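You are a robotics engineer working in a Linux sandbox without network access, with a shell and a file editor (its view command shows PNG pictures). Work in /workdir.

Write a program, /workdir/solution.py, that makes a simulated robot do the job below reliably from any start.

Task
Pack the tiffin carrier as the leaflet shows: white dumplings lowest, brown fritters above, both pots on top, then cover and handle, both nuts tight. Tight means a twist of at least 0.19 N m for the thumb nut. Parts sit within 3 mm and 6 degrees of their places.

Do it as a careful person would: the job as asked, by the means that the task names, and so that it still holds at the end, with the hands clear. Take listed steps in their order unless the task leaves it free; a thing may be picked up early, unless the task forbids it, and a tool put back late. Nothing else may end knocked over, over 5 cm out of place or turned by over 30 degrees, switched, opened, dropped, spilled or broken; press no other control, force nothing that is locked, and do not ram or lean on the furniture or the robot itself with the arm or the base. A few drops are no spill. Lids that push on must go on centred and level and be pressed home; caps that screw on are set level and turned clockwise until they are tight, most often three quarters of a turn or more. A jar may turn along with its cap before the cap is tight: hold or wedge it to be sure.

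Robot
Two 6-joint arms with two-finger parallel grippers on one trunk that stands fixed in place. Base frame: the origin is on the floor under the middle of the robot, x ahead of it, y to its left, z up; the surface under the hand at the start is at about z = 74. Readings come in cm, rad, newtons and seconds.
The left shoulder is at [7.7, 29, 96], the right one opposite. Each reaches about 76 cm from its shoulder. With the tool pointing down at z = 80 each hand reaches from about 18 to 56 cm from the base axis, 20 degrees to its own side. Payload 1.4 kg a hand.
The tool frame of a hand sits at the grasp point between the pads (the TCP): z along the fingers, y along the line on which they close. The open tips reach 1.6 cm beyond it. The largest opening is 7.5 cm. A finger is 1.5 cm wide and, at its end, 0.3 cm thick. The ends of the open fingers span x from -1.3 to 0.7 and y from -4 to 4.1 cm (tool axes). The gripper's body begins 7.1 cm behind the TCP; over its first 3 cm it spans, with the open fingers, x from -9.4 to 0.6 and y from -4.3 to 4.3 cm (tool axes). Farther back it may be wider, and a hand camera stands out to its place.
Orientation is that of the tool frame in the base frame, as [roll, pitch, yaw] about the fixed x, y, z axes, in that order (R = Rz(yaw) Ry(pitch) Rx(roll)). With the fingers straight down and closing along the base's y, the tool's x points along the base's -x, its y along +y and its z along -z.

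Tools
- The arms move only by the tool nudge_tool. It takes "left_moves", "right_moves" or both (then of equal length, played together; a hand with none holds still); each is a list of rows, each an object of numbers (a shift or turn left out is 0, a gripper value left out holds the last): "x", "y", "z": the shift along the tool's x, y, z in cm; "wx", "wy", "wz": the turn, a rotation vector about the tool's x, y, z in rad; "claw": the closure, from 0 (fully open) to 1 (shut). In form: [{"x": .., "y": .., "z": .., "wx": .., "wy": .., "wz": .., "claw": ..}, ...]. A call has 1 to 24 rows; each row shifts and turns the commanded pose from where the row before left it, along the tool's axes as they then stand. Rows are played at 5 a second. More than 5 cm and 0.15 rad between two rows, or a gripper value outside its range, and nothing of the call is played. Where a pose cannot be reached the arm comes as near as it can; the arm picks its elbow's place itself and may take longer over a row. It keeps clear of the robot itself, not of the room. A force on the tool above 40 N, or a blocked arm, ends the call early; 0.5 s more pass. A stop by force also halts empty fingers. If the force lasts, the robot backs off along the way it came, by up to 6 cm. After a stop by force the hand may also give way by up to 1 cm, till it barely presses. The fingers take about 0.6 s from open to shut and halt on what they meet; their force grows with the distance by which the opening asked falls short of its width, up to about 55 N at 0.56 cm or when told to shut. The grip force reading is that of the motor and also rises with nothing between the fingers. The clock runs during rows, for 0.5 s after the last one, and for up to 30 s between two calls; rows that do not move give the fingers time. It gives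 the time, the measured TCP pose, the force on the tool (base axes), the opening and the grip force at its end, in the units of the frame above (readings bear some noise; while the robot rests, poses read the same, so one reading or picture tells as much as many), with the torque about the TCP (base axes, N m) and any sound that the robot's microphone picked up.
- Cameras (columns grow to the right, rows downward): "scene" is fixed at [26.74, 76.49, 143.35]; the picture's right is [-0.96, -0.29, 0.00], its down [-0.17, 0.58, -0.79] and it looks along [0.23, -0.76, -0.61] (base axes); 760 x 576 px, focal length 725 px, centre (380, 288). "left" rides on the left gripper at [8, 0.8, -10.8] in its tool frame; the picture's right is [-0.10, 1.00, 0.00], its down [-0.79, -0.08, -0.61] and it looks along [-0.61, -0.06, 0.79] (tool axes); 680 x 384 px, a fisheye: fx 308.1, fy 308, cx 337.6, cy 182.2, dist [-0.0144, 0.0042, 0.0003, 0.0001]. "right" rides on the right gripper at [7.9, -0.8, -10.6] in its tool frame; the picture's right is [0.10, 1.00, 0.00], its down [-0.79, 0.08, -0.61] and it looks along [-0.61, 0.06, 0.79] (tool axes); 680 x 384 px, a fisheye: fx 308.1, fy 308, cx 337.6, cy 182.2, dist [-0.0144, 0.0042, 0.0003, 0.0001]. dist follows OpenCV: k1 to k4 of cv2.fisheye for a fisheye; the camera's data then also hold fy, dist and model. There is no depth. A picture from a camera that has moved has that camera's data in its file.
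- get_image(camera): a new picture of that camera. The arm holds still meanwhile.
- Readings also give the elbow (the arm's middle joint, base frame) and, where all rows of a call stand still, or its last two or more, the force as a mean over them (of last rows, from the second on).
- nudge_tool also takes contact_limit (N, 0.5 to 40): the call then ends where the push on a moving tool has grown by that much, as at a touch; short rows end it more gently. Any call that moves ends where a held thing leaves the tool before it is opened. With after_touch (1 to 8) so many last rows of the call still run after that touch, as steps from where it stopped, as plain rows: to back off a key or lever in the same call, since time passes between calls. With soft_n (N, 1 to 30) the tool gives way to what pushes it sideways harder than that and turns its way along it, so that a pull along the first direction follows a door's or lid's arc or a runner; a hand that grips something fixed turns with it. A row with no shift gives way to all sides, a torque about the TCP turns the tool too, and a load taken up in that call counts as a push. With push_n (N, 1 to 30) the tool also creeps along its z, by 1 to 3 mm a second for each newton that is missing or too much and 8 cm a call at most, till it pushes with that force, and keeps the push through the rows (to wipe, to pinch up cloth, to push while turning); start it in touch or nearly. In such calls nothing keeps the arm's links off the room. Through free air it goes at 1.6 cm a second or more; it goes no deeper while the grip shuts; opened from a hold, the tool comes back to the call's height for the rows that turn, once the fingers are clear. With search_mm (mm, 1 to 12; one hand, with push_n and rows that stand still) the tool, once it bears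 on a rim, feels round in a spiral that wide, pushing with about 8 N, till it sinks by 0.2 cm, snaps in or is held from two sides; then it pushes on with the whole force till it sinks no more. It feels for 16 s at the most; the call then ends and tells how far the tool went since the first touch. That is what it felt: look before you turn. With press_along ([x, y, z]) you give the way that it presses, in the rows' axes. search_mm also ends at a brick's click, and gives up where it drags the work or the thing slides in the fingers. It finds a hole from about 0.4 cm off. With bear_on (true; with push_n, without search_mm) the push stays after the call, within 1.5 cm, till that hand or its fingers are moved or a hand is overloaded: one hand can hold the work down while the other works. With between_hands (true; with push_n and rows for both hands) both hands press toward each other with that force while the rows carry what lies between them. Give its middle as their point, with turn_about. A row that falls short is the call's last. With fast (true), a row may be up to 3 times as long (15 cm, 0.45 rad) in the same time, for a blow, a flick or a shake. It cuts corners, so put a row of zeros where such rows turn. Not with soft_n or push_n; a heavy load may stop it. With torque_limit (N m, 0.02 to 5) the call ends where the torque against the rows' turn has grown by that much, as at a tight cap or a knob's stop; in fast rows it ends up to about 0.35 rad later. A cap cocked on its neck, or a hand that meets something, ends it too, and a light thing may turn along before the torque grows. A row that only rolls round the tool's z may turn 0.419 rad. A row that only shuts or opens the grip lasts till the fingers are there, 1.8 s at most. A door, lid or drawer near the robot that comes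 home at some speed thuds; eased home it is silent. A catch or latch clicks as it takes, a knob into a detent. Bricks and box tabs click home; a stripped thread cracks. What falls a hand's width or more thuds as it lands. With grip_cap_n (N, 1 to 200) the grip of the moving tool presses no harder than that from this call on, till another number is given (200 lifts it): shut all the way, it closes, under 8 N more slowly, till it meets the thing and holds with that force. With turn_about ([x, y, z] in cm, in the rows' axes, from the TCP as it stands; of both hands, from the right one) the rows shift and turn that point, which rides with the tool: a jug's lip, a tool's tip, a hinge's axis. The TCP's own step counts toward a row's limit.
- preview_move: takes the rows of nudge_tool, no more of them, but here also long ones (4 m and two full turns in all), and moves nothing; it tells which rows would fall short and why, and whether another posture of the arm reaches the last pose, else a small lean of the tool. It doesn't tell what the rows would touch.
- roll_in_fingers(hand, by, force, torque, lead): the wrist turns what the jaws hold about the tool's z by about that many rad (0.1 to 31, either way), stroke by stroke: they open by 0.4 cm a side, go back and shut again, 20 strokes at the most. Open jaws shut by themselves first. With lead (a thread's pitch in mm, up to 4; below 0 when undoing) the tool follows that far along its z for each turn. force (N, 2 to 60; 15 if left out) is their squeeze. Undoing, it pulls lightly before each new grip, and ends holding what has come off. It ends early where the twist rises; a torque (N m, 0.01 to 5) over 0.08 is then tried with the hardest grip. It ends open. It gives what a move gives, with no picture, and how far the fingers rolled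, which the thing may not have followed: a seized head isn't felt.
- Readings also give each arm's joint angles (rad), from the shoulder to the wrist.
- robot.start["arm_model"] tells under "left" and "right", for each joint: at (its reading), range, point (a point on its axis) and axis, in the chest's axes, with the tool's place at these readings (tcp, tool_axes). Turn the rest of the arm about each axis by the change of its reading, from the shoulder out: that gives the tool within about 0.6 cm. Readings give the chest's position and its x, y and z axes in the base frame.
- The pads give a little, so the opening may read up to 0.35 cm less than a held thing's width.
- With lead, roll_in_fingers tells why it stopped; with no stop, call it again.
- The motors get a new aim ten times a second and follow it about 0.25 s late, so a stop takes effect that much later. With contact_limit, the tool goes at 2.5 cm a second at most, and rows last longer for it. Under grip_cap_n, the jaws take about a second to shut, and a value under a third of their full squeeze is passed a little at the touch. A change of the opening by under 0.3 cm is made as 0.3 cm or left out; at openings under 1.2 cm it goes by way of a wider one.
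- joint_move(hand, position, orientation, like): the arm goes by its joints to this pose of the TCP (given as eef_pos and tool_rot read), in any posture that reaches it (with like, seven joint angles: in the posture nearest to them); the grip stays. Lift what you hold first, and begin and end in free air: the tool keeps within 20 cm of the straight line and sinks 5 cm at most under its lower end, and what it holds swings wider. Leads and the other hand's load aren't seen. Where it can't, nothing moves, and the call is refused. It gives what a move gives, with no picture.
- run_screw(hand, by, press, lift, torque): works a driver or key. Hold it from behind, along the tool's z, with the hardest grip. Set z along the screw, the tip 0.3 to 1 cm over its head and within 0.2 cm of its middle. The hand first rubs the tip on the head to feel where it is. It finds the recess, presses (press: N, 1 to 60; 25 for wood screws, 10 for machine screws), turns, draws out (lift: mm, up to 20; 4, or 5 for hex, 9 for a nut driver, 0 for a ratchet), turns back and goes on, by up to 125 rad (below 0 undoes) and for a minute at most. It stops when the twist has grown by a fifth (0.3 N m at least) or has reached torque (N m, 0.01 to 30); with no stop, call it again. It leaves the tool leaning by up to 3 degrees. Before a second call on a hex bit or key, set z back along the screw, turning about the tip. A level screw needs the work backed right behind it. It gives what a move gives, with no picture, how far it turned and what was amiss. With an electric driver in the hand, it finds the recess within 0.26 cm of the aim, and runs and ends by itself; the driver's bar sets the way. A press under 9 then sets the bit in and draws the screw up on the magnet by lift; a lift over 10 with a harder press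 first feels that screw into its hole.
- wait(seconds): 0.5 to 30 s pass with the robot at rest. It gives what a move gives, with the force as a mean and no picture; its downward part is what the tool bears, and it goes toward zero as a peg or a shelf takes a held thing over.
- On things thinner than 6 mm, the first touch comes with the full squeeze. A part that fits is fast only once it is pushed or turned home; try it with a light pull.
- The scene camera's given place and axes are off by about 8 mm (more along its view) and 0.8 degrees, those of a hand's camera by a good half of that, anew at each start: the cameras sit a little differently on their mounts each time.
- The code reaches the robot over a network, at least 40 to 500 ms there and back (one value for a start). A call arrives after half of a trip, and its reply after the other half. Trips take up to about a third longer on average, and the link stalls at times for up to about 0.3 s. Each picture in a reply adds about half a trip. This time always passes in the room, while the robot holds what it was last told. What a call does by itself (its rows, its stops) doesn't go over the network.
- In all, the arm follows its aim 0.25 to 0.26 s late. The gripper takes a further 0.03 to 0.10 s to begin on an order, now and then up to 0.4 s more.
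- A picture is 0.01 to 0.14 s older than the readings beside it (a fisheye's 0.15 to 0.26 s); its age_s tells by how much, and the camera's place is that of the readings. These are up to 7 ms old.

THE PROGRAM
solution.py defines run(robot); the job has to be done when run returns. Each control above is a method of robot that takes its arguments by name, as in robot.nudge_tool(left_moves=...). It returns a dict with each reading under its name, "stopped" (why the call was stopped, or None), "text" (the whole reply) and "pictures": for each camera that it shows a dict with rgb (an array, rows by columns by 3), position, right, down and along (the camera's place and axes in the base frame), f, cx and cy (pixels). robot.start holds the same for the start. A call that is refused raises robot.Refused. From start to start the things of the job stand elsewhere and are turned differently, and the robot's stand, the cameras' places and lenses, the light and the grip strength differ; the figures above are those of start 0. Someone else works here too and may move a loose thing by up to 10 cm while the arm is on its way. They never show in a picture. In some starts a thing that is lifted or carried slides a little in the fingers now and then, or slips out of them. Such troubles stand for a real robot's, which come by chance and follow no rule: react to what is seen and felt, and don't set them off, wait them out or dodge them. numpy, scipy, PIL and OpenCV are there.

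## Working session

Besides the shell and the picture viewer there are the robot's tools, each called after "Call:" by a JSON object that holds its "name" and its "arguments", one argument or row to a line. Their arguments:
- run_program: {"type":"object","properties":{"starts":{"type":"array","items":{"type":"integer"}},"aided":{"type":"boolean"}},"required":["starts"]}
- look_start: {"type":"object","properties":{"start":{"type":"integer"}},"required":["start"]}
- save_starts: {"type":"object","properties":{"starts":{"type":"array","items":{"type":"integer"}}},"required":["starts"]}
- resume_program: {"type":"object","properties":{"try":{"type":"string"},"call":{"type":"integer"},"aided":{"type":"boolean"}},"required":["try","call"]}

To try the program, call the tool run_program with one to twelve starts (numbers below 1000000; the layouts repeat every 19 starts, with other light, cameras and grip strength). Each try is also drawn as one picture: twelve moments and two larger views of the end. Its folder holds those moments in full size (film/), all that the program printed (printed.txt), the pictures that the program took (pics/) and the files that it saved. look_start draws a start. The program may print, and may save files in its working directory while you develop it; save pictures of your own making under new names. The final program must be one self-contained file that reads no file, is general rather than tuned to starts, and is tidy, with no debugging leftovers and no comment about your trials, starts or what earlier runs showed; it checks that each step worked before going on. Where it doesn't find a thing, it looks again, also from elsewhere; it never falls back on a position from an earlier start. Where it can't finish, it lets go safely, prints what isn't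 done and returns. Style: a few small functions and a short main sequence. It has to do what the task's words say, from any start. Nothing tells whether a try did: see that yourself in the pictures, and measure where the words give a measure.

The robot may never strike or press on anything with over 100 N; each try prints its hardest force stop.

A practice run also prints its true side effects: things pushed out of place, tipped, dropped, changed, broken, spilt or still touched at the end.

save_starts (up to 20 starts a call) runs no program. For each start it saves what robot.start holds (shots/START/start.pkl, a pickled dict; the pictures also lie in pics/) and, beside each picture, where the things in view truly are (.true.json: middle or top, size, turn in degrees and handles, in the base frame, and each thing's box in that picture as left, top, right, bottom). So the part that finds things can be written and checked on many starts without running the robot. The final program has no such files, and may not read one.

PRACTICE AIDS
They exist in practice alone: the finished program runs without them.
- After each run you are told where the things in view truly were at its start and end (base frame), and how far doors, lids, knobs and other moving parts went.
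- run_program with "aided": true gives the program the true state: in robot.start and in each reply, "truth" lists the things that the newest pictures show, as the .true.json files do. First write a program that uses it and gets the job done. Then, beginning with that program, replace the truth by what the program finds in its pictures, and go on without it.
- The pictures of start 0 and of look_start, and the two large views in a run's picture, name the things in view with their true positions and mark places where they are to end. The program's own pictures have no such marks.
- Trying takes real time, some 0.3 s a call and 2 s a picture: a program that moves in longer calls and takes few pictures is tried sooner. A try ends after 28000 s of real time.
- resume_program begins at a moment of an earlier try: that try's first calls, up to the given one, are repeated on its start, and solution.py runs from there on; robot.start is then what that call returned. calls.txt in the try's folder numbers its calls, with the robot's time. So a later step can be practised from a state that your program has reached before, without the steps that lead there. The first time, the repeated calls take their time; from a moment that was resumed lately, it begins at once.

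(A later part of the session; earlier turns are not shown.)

View /workdir/tmp/sc0.png

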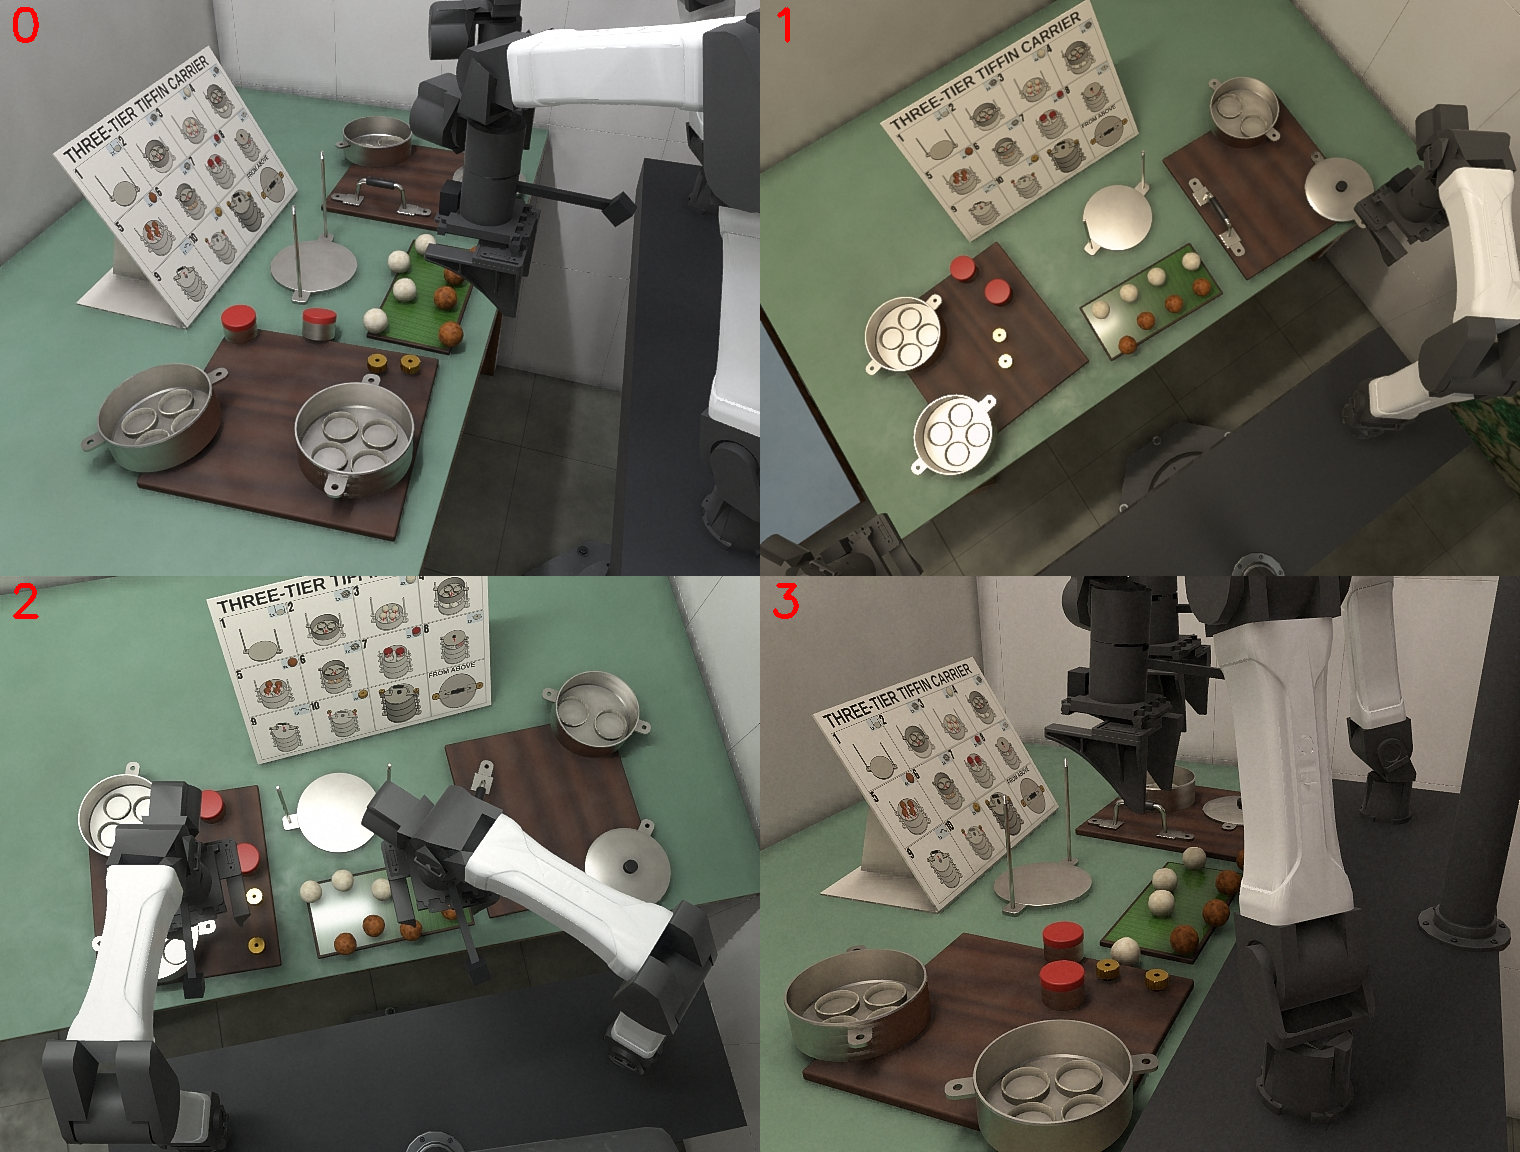

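View /workdir/tmp/leaf.png

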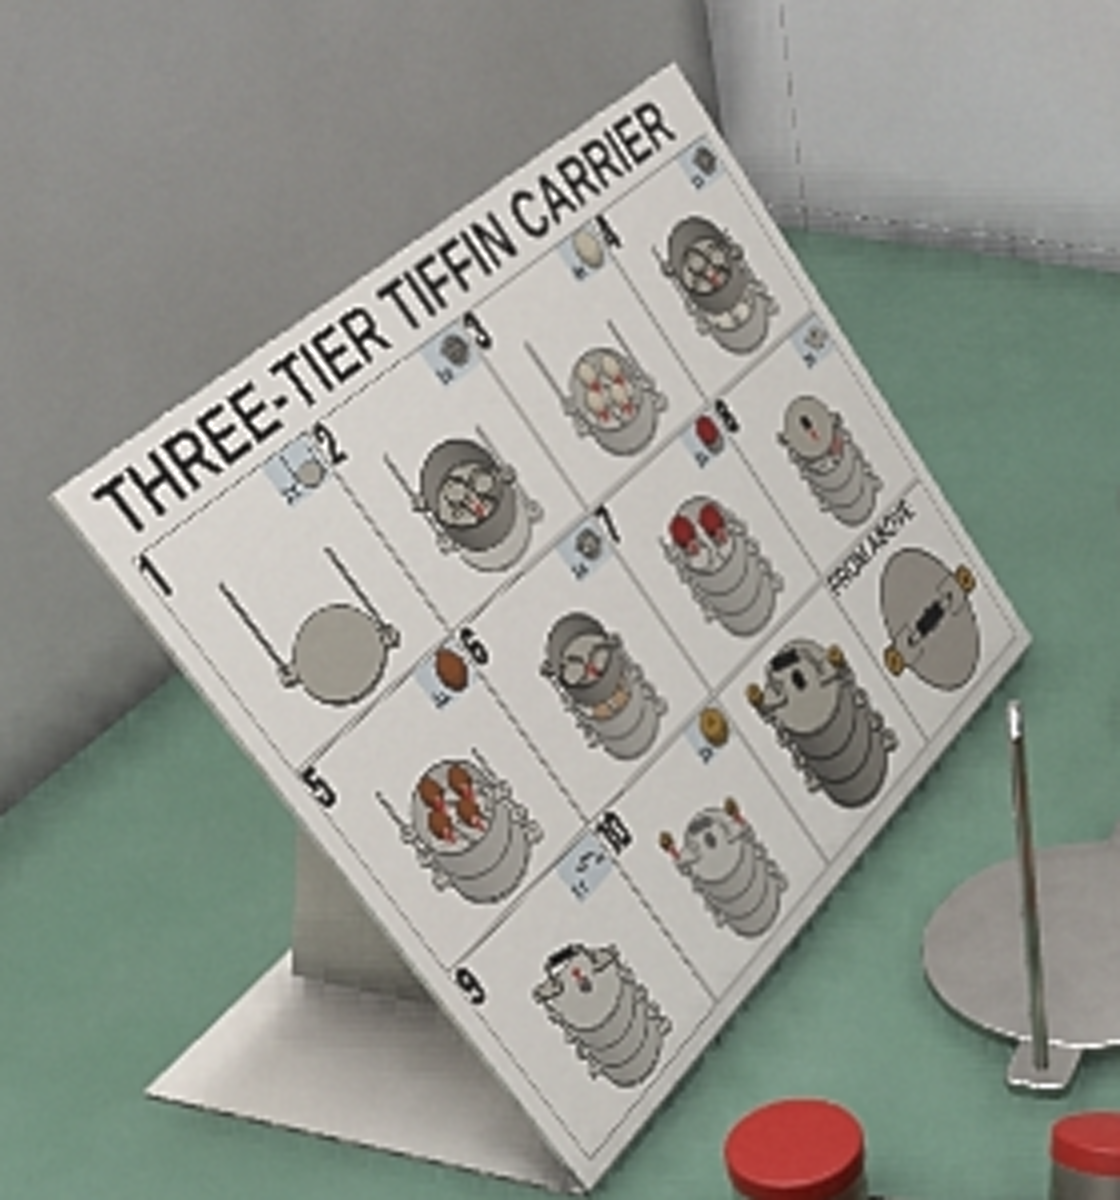

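View /workdir/tmp/sc1.png

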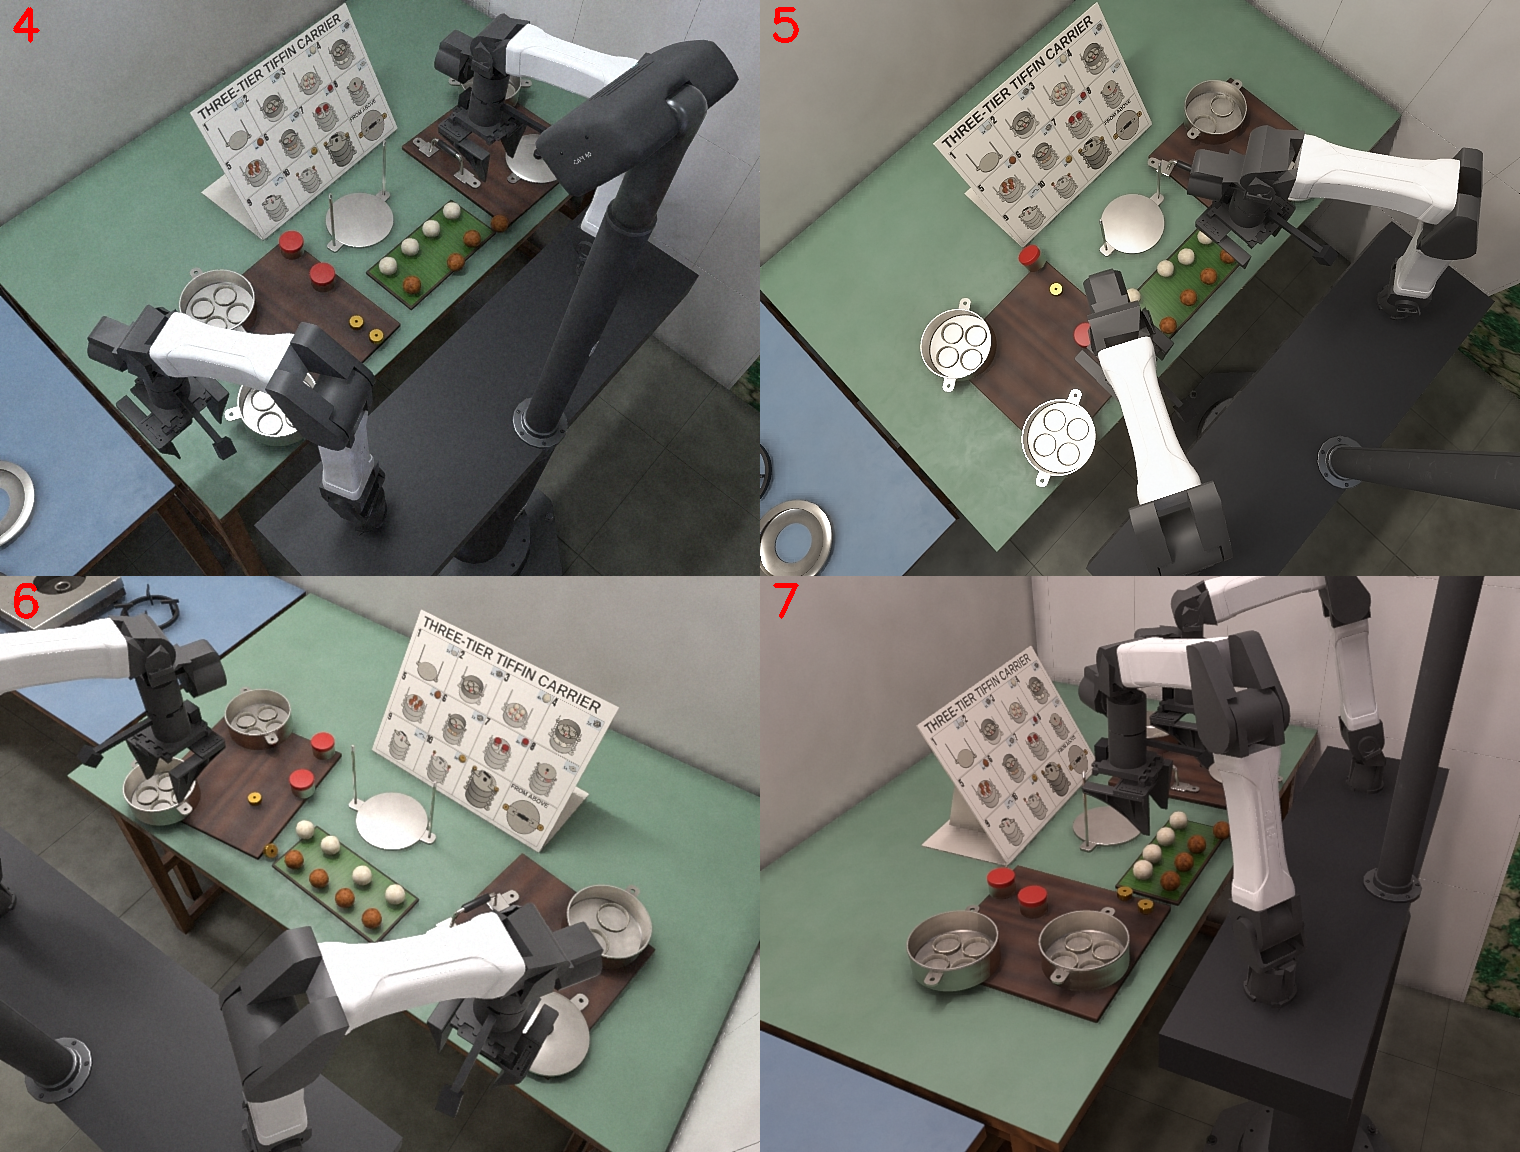

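View /workdir/tmp/sc2.png

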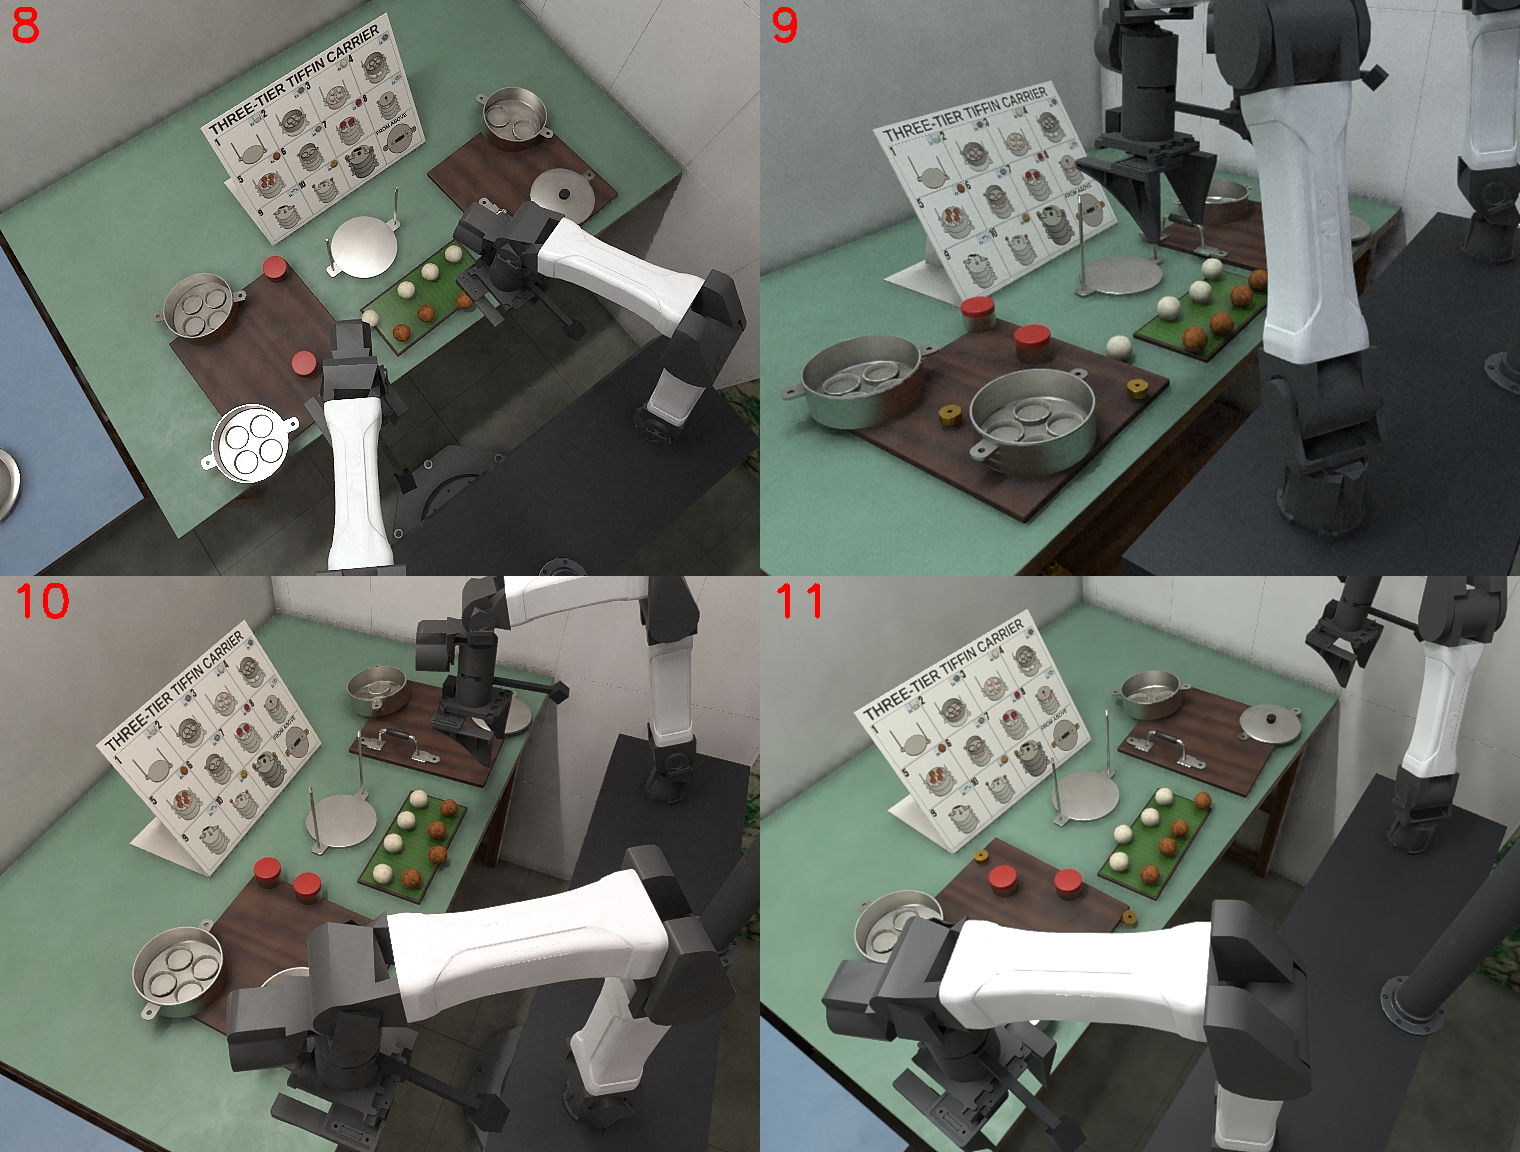

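View /workdir/tmp/sc3.png

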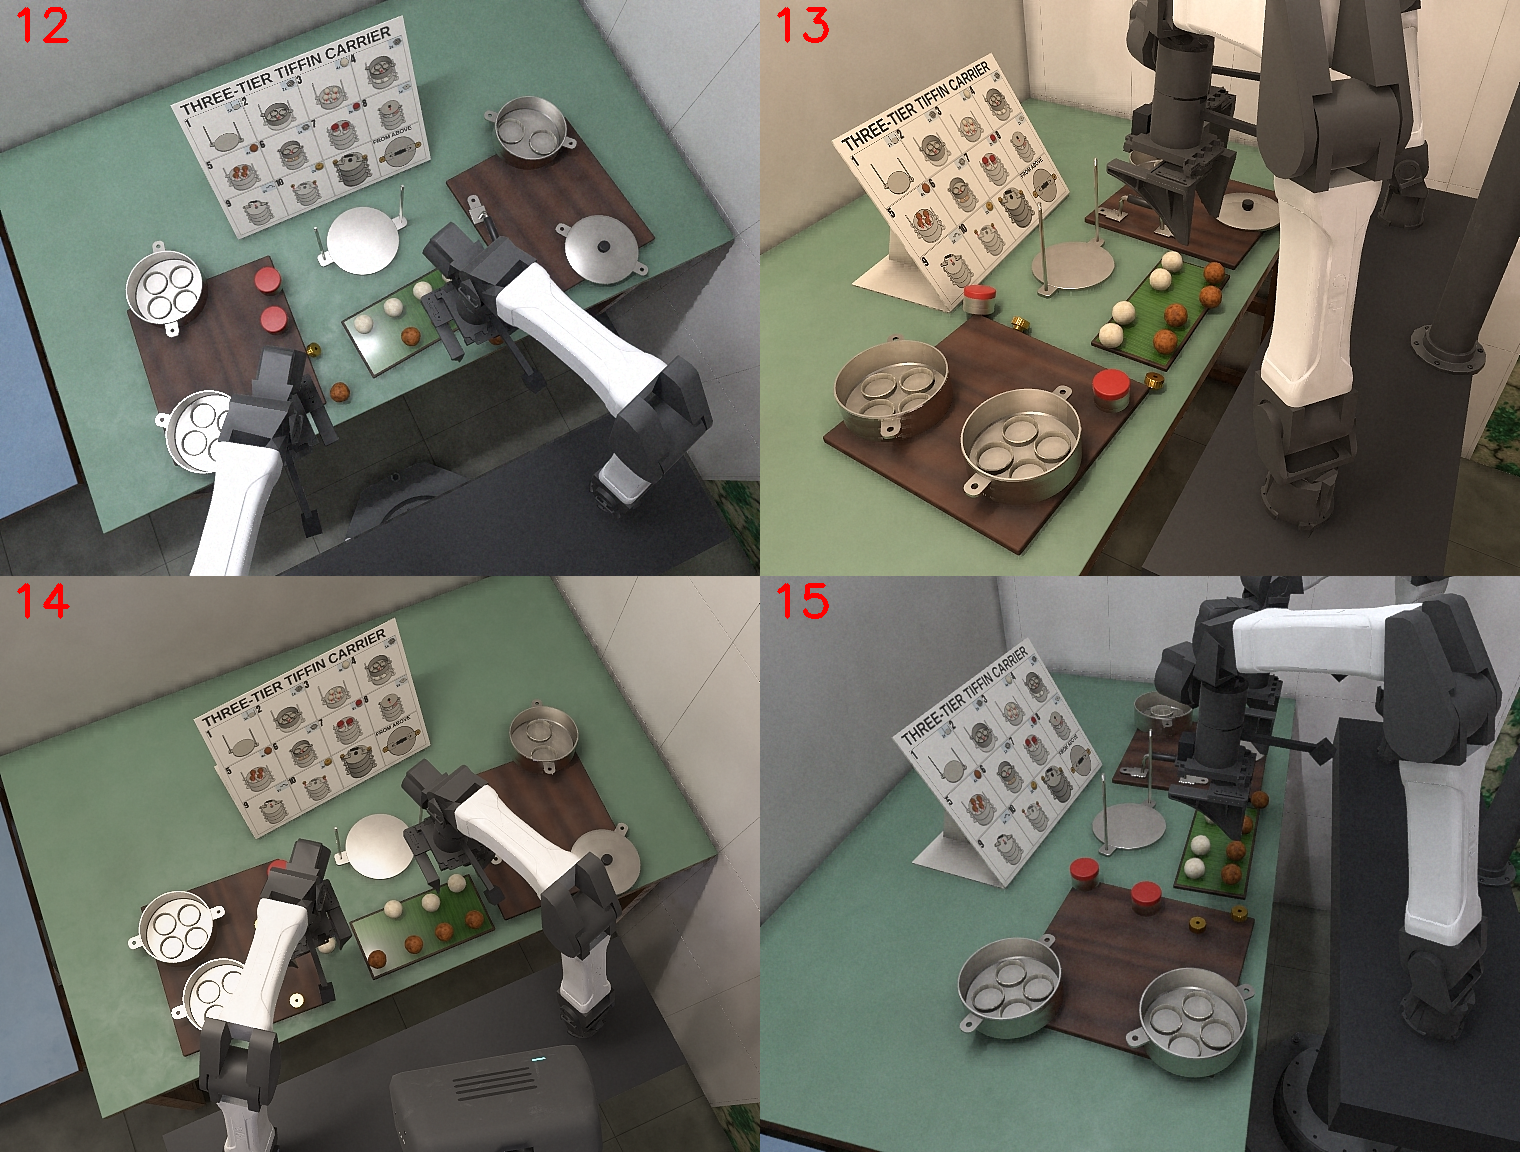

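View /workdir/tmp/sc4.png

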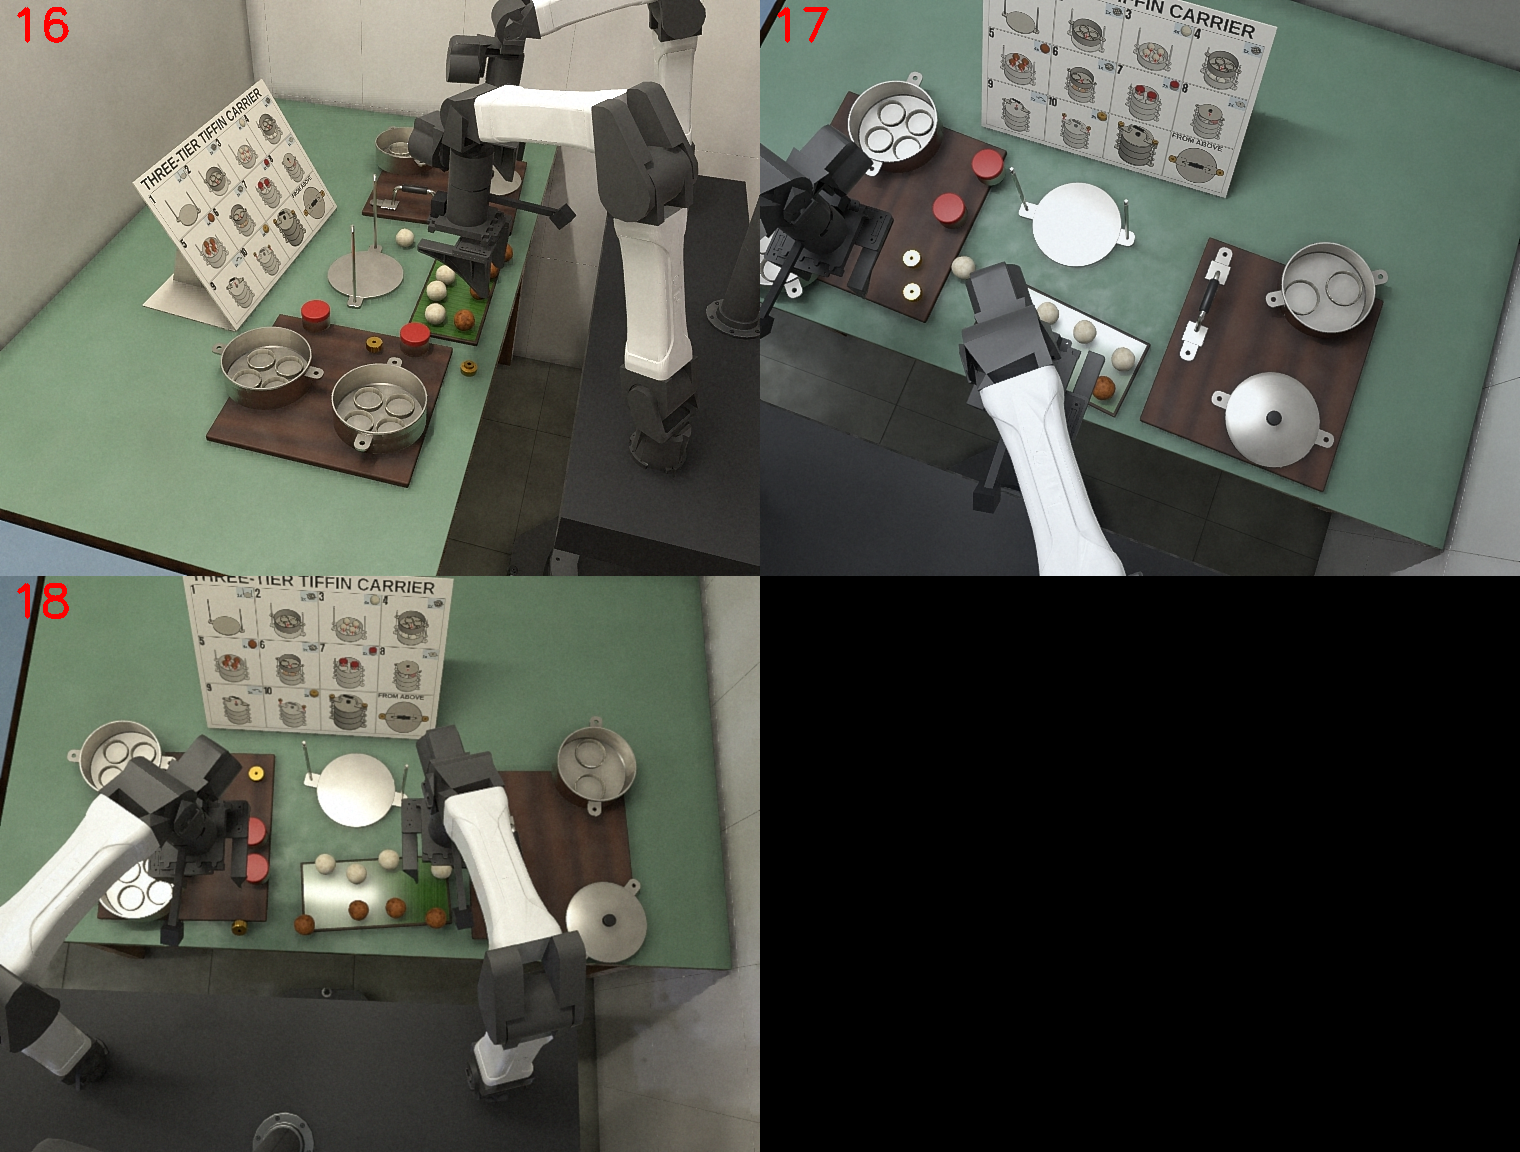

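```bash
cd /workdir; python3 -c "
import json,pickle,numpy as np
for s in range(19):
    d=pickle.load(open(f'shots/{s}/start.pkl','rb'))
    T={}
    for c in ['scene','left','right']:
        for t in json.load(open(f'shots/{s}/pics/000_{c}.true.json'))['things']:
            T[(t['name'],tuple(t['centre']))]=t
    print('==',s,'cam',d['pictures']['scene']['position'],d['pictures']['scene']['f'],'L',d['left_eef_pos'],'R',d['right_eef_pos'],'chest',d['chest position'])
    out=[]
    for k in sorted(T):
        t=T[k]
        n=t['name']
        if 'dumpl' in n or 'fritt' in n: continue
        out.append('%s(%.0f,%.0f,%.1f y%.0f%s)'%(n.replace('carrier ','').replace('carrying ','').replace('chutney ','').replace('-well tier','').replace('tiffin ',''),*t['centre'],t['yaw'],' T%d'%t['tilt'] if t['tilt'] else ''))
    print('  ',' '.join(out))
"
```

```text
== 0 cam [ 26.74  76.49 143.35] 725.1 L [30.79, 12.73, 95.99] R [35.06, -18.35, 95.91] chest [-0.0, 0.01, 96.0]
   cover(43,-45,76.4 y105) handle(60,-30,78.0 y0) pot(58,5,76.5 y-28 T24) pot(69,9,77.0 y-74) four(46,24,77.5 y-86) four(70,28,77.4 y-128 T10) carrier(65,-10,82.5 y-83) two(67,-50,77.5 y-131)
== 1 cam [ 25.32   2.41 193.32] 614.7 L [27.78, 44.21, 96.0] R [24.43, -48.52, 101.89] chest [-0.0, 0.0, 95.99]
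   cover(42,-59,76.4 y-4) handle(52,-35,78.0 y-4) pot(63,10,77.0 y-26) pot(71,13,77.0 y98) four(44,30,77.5 y99) four(66,29,77.5 y106) carrier(64,-18,82.5 y-73) two(67,-52,77.5 y-170)
== 2 cam [ 10.2    5.6  194.24] 753.0 L [31.42, 23.8, 95.89] R [26.41, -6.6, 100.37] chest [-0.0, -0.0, 96.01]
   cover(32,-41,76.4 y141) handle(47,-18,78.0 y-27) pot(45,20,77.0 y-92) pot(56,25,77.0 y7) four(36,36,77.5 y-92) four(56,38,77.5 y-16) carrier(52,4,82.5 y-89) two(60,-42,77.5 y-122)
== 3 cam [ -0.21  78.17 125.45] 791.3 L [26.94, 5.66, 98.91] R [29.73, -15.33, 101.48] chest [0.01, 0.0, 96.0]
   cover(31,-51,76.4 y-92) handle(45,-36,78.0 y-2) pot(35,12,77.0 y-73) pot(39,4,77.0 y168) four(28,28,77.5 y-147) four(53,23,77.5 y-50) carrier(51,-14,82.5 y-92) two(47,-52,77.5 y-92)
== 4 cam [-20.87  55.08 206.61] 791.3 L [29.54, 40.76, 95.73] R [28.83, -26.93, 100.87] chest [0.0, -0.01, 95.99]
   cover(35,-54,76.4 y-91) handle(49,-39,78.0 y-1) pot(46,1,77.0 y-88) pot(56,0,77.0 y124) four(32,25,77.5 y-118) four(55,20,77.5 y-10) carrier(52,-15,82.5 y-83) two(56,-62,77.5 y-138)
== 5 cam [ 22.84  21.93 186.53] 543.0 L [30.71, 13.57, 95.92] R [30.42, -13.81, 101.77] chest [-0.0, 0.01, 95.99]
   cover(38,-45,76.4 y-145) handle(56,-27,78.0 y-163) pot(46,14,77.0 y-170) pot(66,10,76.7 y-164 T33) four(36,32,77.5 y-67) four(64,34,77.5 y127) carrier(57,-11,82.5 y-90) two(61,-43,77.5 y-86)
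== 6 cam [  2.38 -50.23 173.41] 633.9 L [35.54, 17.73, 95.98] R [26.42, -46.25, 95.81] chest [-0.01, 0.0, 96.02]
   cover(44,-52,76.4 y163) handle(56,-31,78.0 y155) pot(60,12,77.0 y-116) pot(71,15,77.0 y178) four(42,33,77.5 y-99) four(69,31,77.5 y-118) carrier(65,-7,82.5 y-84) two(66,-51,77.5 y-6)
== 7 cam [-10.02 106.19 161.09] 791.3 L [31.6, 10.9, 96.0] R [30.68, -13.08, 95.97] chest [0.01, 0.01, 96.01]
   cover(34,-44,76.4 y2) handle(49,-32,78.0 y2) pot(51,18,77.0 y-174) pot(59,15,77.0 y141) four(37,25,77.5 y-89) four(56,34,77.5 y-76) carrier(52,-13,82.5 y-92) two(59,-49,77.5 y14)
== 8 cam [ 26.36  15.39 191.69] 594.8 L [32.01, 10.28, 96.05] R [34.49, -19.4, 95.93] chest [-0.01, -0.0, 95.99]
   cover(50,-52,76.4 y-86) handle(51,-38,78.0 y-178) pot(52,14,77.0 y37) pot(72,8,77.0 y80) four(46,30,77.5 y-101) four(74,24,77.4 y68 T9) carrier(67,-11,82.5 y-87) two(71,-55,77.5 y22)
== 9 cam [ -6.81  73.62 128.21] 722.7 L [31.25, 11.89, 99.33] R [29.54, -15.62, 98.81] chest [0.0, 0.01, 96.0]
   cover(37,-52,76.4 y-87) handle(56,-29,78.0 y-1) pot(53,14,77.0 y-100) pot(65,13,77.0 y108) four(41,27,77.5 y-88) four(64,33,77.5 y-111) carrier(58,-14,82.5 y-100) two(60,-46,77.5 y66)
== 10 cam [ 18.58  63.14 164.41] 616.3 L [27.11, 45.17, 101.08] R [35.29, -17.84, 95.93] chest [0.0, -0.0, 96.0]
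   cover(42,-53,76.4 y88) handle(59,-32,78.0 y2) pot(58,10,77.0 y34) pot(67,10,77.0 y150) four(48,32,77.5 y75) four(69,33,77.5 y-86) carrier(62,-9,82.5 y-95) two(71,-48,77.4 y114 T9)
== 11 cam [  8.82  53.32 162.66] 590.8 L [27.93, 43.53, 98.96] R [29.47, -55.7, 96.02] chest [0.01, -0.01, 95.99]
   cover(44,-58,76.4 y-111) handle(58,-35,78.0 y6) pot(52,6,77.0 y-59) pot(63,12,77.0 y154) four(46,29,77.5 y105) four(69,30,77.5 y-177) carrier(65,-15,82.5 y-89) two(71,-49,77.4 y-150 T10)
== 12 cam [ 22.31   1.64 192.74] 644.6 L [31.07, 12.16, 95.96] R [34.22, -19.78, 95.91] chest [-0.01, -0.0, 96.0]
   cover(44,-54,76.4 y35) handle(55,-35,78.0 y174) pot(56,9,77.0 y-92) pot(64,7,77.0 y123) four(43,27,77.5 y-129) four(70,25,77.5 y169) carrier(65,-13,82.5 y-87) two(71,-52,77.5 y43)
== 13 cam [  2.3   73.21 140.98] 679.1 L [25.44, 10.28, 101.67] R [34.78, -18.72, 95.91] chest [0.01, 0.01, 96.02]
   cover(34,-38,76.4 y179) handle(50,-24,78.0 y-3) pot(33,18,77.0 y-96) pot(61,10,76.5 y-91 T24) four(38,31,77.5 y-93) four(58,31,77.5 y-50) carrier(54,-8,82.5 y-90) two(54,-43,77.5 y-82)
== 14 cam [  0.29   8.68 225.86] 791.3 L [32.34, 8.21, 96.1] R [34.86, -18.64, 96.05] chest [-0.01, -0.01, 95.98]
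   cover(32,-52,76.4 y127) handle(50,-32,78.0 y-2) pot(44,7,76.6 y1 T25) pot(55,9,77.0 y-165) four(36,27,77.5 y-93) four(52,31,77.5 y-92) carrier(53,-12,82.5 y-95) two(61,-52,77.3 y-20 T9)
== 15 cam [ 29.09  79.19 147.27] 609.9 L [31.94, 9.52, 96.0] R [30.13, -14.35, 95.94] chest [-0.0, 0.02, 96.0]
   cover(37,-44,76.4 y-90) handle(50,-28,78.0 y0) pot(45,10,77.0 y-95) pot(56,7,77.0 y-72) four(34,31,77.5 y40) four(59,32,77.5 y-107) carrier(53,-11,82.5 y-105) two(55,-52,77.5 y-72)
== 16 cam [ 20.08 102.35 164.23] 791.3 L [31.13, 12.14, 95.99] R [33.57, -20.03, 95.98] chest [-0.02, -0.0, 96.01]
   cover(42,-47,76.4 y-87) handle(54,-31,78.0 y3) pot(43,9,77.0 y97) pot(61,8,77.0 y78) four(44,26,77.5 y-89) four(63,23,77.5 y177) carrier(57,-8,82.5 y-85) two(62,-51,77.5 y128)
== 17 cam [ 21.73 -24.38 193.54] 791.3 L [33.66, 20.6, 95.96] R [25.28, -10.16, 102.05] chest [-0.0, -0.0, 96.02]
   cover(39,-40,76.4 y-91) handle(53,-26,78.0 y-1) pot(53,17,77.0 y-92) pot(62,14,77.0 y50) four(39,40,77.5 y44) four(63,31,77.5 y-180) carrier(58,-2,82.5 y-87) two(60,-42,77.5 y122)
== 18 cam [ 10.96 -11.2  191.18] 675.9 L [31.19, 11.61, 99.58] R [33.89, -20.89, 95.9] chest [-0.01, 0.0, 96.0]
   cover(32,-52,76.4 y142) handle(43,-36,78.0 y-170) pot(38,9,77.0 y-175) pot(44,10,77.0 y88) four(35,28,77.5 y104) four(56,34,77.5 y-92) carrier(54,-8,82.5 y-101) two(60,-50,77.5 y177)
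```

```bash
cd /workdir; python3 -c "
import cv2,numpy as np
tiles=[]
for s in range(19):
  for cam in ['scene','left']:
    m=cv2.imread(f'shots/{s}/pics/000_{cam}.png')
    h=cv2.cvtColor(m,cv2.COLOR_BGR2HSV)
    k=((h[...,0]>17)&(h[...,0]<32)&(h[...,1]>140)&(h[...,2]>70)).astype(np.uint8)
    k=cv2.morphologyEx(k,cv2.MORPH_CLOSE,np.ones((5,5)))
    n,l,st,c=cv2.connectedComponentsWithStats(k)
    for i in range(1,n):
        if st[i,4]>90:
            t=cv2.getRectSubPix(m,(36,36),tuple(map(float,c[i])))
            t=cv2.resize(t,None,fx=4,fy=4,interpolation=cv2.INTER_CUBIC)
            cv2.putText(t,f'{s}{cam[0]}',(2,14),0,.5,(255,255,255),1)
            tiles.append(t)
while len(tiles)%10: tiles.append(tiles[0]*0)
cv2.imwrite('tmp/nuts.png',np.vstack([np.hstack(tiles[i:i+10]) for i in range(0,len(tiles),10)]))
"
cat > solution.py <<'E'
import time
def run(robot):
    print([a for a in dir(robot) if not a.startswith('_')])
    print(robot.start.keys())
    r=robot.nudge_tool(left_moves=[{"x":-2}]*3)
    print(r.keys(), r['text'], r['pictures'].keys())
    r=robot.get_image(camera="left")
    print(r.keys(), r['text'], r['pictures'].keys())
    r=robot.wait(seconds=1)
    print(r.keys(), r['text'], r['pictures'].keys())
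    r=robot.preview_move(left_moves=[{"x":-30}])
    print(r)
    r=robot.preview_move(left_moves=[{"x":-50}])
    print(r)
    r=robot.nudge_tool(left_moves=[{"x":-2}]*3,right_moves=[{"claw":1}]*3)
    print(r.keys(), r['text'], r['pictures'].keys())
    print(r.get('truth'))
E
```

```text
(no output)
```

View /workdir/tmp/nuts.png

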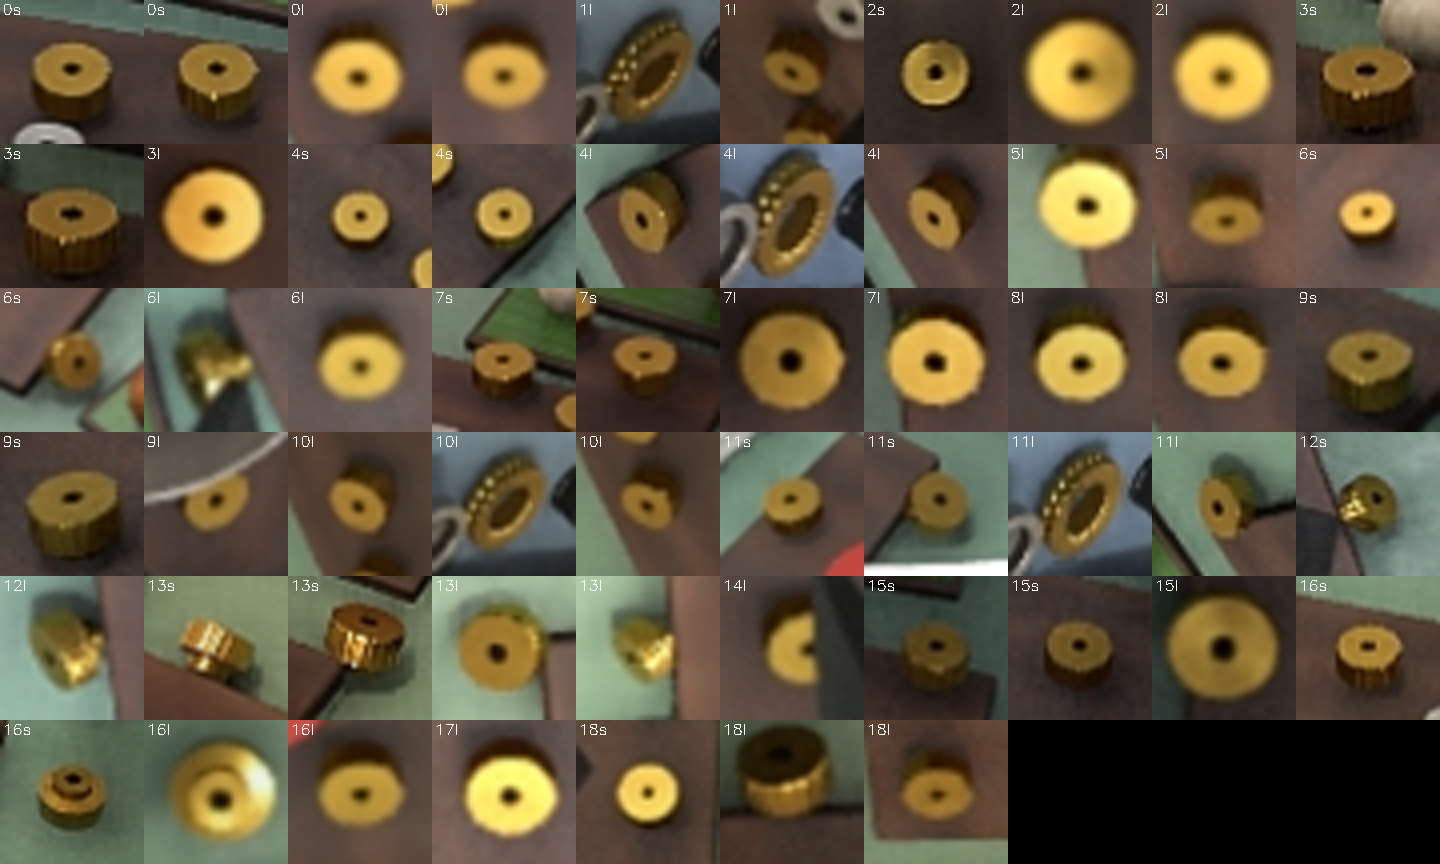

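Call:
{"name": "run_program", "arguments": {
  "starts": [0],
  "aided": true
}}

```text
start 0: the program ran to its end; ended at 5 s after 6 calls; force stops 0; side effects: none; picture: runs/002_start0/film.png
truly, at the start (base frame, cm): tiffin carrier middle [65.3, -10.2, 82.5], turned -83.0 degrees; four-well tier middle [70.2, 28.3, 77.4], turned -128.0 degrees; rice dumpling middle [50.7, 2.0, 76.4], turned 171.0 degrees; rice dumpling middle [48.7, -6.4, 76.4], turned -90.0 degrees; rice dumpling middle [51.7, -13.1, 76.4], turned 3.0 degrees; rice dumpling middle [48.7, -19.2, 76.4], turned -90.0 degrees; four-well tier middle [46.2, 24.5, 77.5], turned -86.0 degrees; unniyappam fritter middle [39.7, 1.5, 76.4], turned 55.0 degrees; unniyappam fritter middle [42.3, -6.4, 76.4], turned -90.0 degrees; unniyappam fritter middle [42.3, -12.8, 76.4], turned -90.0 degrees; unniyappam fritter middle [39.7, -18.2, 76.4], turned 85.0 degrees; two-well tier middle [67.1, -50.5, 77.5], turned -131.0 degrees; chutney pot middle [68.8, 9.4, 77.0], turned -74.0 degrees; chutney pot middle [58.3, 5.4, 76.5], turned -28.0 degrees; carrier cover middle [42.8, -45.3, 76.4], turned 105.0 degrees; carrying handle middle [60.1, -30.3, 78.0], turned 0.0 degrees
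truly, at the end (base frame, cm): tiffin carrier middle [65.3, -10.2, 82.5], turned -83.0 degrees; four-well tier middle [70.2, 28.3, 77.4], turned -128.0 degrees; rice dumpling middle [50.7, 2.0, 76.4], turned 171.0 degrees; rice dumpling middle [48.7, -6.4, 76.4], turned -90.0 degrees; rice dumpling middle [51.7, -13.1, 76.4], turned 3.0 degrees; rice dumpling middle [48.7, -19.2, 76.4], turned -90.0 degrees; four-well tier middle [46.2, 24.5, 77.5], turned -86.0 degrees; unniyappam fritter middle [39.7, 1.5, 76.4], turned 55.0 degrees; unniyappam fritter middle [42.3, -6.4, 76.4], turned -90.0 degrees; unniyappam fritter middle [42.3, -12.8, 76.4], turned -90.0 degrees; unniyappam fritter middle [39.7, -18.2, 76.4], turned 85.0 degrees; two-well tier middle [67.1, -50.5, 77.5], turned -131.0 degrees; chutney pot middle [68.8, 9.4, 77.0], turned -74.0 degrees; chutney pot middle [58.3, 5.4, 76.5], turned -28.0 degrees; carrier cover middle [42.8, -45.3, 76.4], turned 105.0 degrees; carrying handle middle [60.1, -30.3, 78.0], turned 0.0 degrees
48, 1.276, 1.566, 0.333]
right_elbow: [15.49, -26.71, 121.11]
left joints allow a turn about the tool's z of: [2.443, -1.571]
right joints allow a turn about the tool's z of: [1.745, -2.443]
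chest position: [-0.0, 0.01, 96.0]
chest axes: [[1.0, 0.0, 0.0], [0.0, 1.0, 0.0], [0.0, 0.0, 1.0]] dict_keys([])
[{'name': 'tiffin carrier', 'centre': [65.3, -10.2, 82.5], 'size': [19.2, 14.2, 17.1], 'yaw': -83.0, 'tilt': 0, 'foot_top_z': [74.0, 91.1]}, {'name': 'four-well tier', 'centre': [70.2, 28.3, 77.4], 'size': [19.0, 14.0, 4.6], 'yaw': -128.0, 'tilt': 10, 'foot_top_z': [73.2, 81.7]}, {'name': 'rice dumpling', 'centre': [50.7, 2.0, 76.4], 'size': [3.5, 3.5, 3.3], 'yaw': 171.0, 'tilt': 0, 'foot_top_z': [74.8, 78.1]}, {'name': 'rice dumpling', 'centre': [48.7, -6.4, 76.4], 'size': [3.5, 3.5, 3.3], 'yaw': -90.0, 'tilt': 0, 'foot_top_z': [74.8, 78.1]}, {'name': 'rice dumpling', 'centre': [51.7, -13.1, 76.4], 'size': [3.5, 3.5, 3.3], 'yaw': 3.0, 'tilt': 0, 'foot_top_z': [74.8, 78.1]}, {'name': 'rice dumpling', 'centre': [48.7, -19.2, 76.4], 'size': [3.5, 3.5, 3.3], 'yaw': -90.0, 'tilt': 0, 'foot_top_z': [74.8, 78.1]}, {'name': 'four-well tier', 'centre': [46.2, 24.5, 77.5], 'size': [19.0, 14.0, 4.6], 'yaw': -86.0, 'tilt': 0, 'foot_top_z': [75.2, 79.8]}, {'name': 'unniyappam fritter', 'centre': [39.7, 1.5, 76.4], 'size': [3.5, 3.5, 3.3], 'yaw': 55.0, 'tilt': 0, 'foot_top_z': [74.8, 78.1]}, {'name': 'unniyappam fritter', 'centre': [42.3, -6.4, 76.4], 'size': [3.5, 3.5, 3.3], 'yaw': -90.0, 'tilt': 0, 'foot_top_z': [74.8, 78.1]}, {'name': 'unniyappam fritter', 'centre': [42.3, -12.8, 76.4], 'size': [3.5, 3.5, 3.3], 'yaw': -90.0, 'tilt': 0, 'foot_top_z': [74.8, 78.1]}, {'name': 'unniyappam fritter', 'centre': [39.7, -18.2, 76.4], 'size': [3.5, 3.5, 3.3], 'yaw': 85.0, 'tilt': 0, 'foot_top_z': [74.8, 78.1]}, {'name': 'two-well tier', 'centre': [67.1, -50.5, 77.5], 'size': [19.0, 14.0, 4.6], 'yaw': -131.0, 'tilt': 0, 'foot_top_z': [75.2, 79.8]}, {'name': 'chutney pot', 'centre':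 [68.8, 9.4, 77.0], 'size': [4.9, 4.9, 3.6], 'yaw': -74.0, 'tilt': 0, 'foot_top_z': [75.2, 78.8]}, {'name': 'chutney pot', 'centre': [58.3, 5.4, 76.5], 'size': [4.9, 4.9, 3.6], 'yaw': -28.0, 'tilt': 24, 'foot_top_z': [73.5, 79.6]}, {'name': 'carrier cover', 'centre': [42.8, -45.3, 76.4], 'size': [19.0, 14.0, 2.4], 'yaw': 105.0, 'tilt': 0, 'foot_top_z': [75.2, 77.6]}, {'name': 'carrying handle', 'centre': [60.1, -30.3, 78.0], 'size': [19.0, 3.2, 5.6], 'yaw': 0.0, 'tilt': 0, 'foot_top_z': [75.2, 80.8]}]
```

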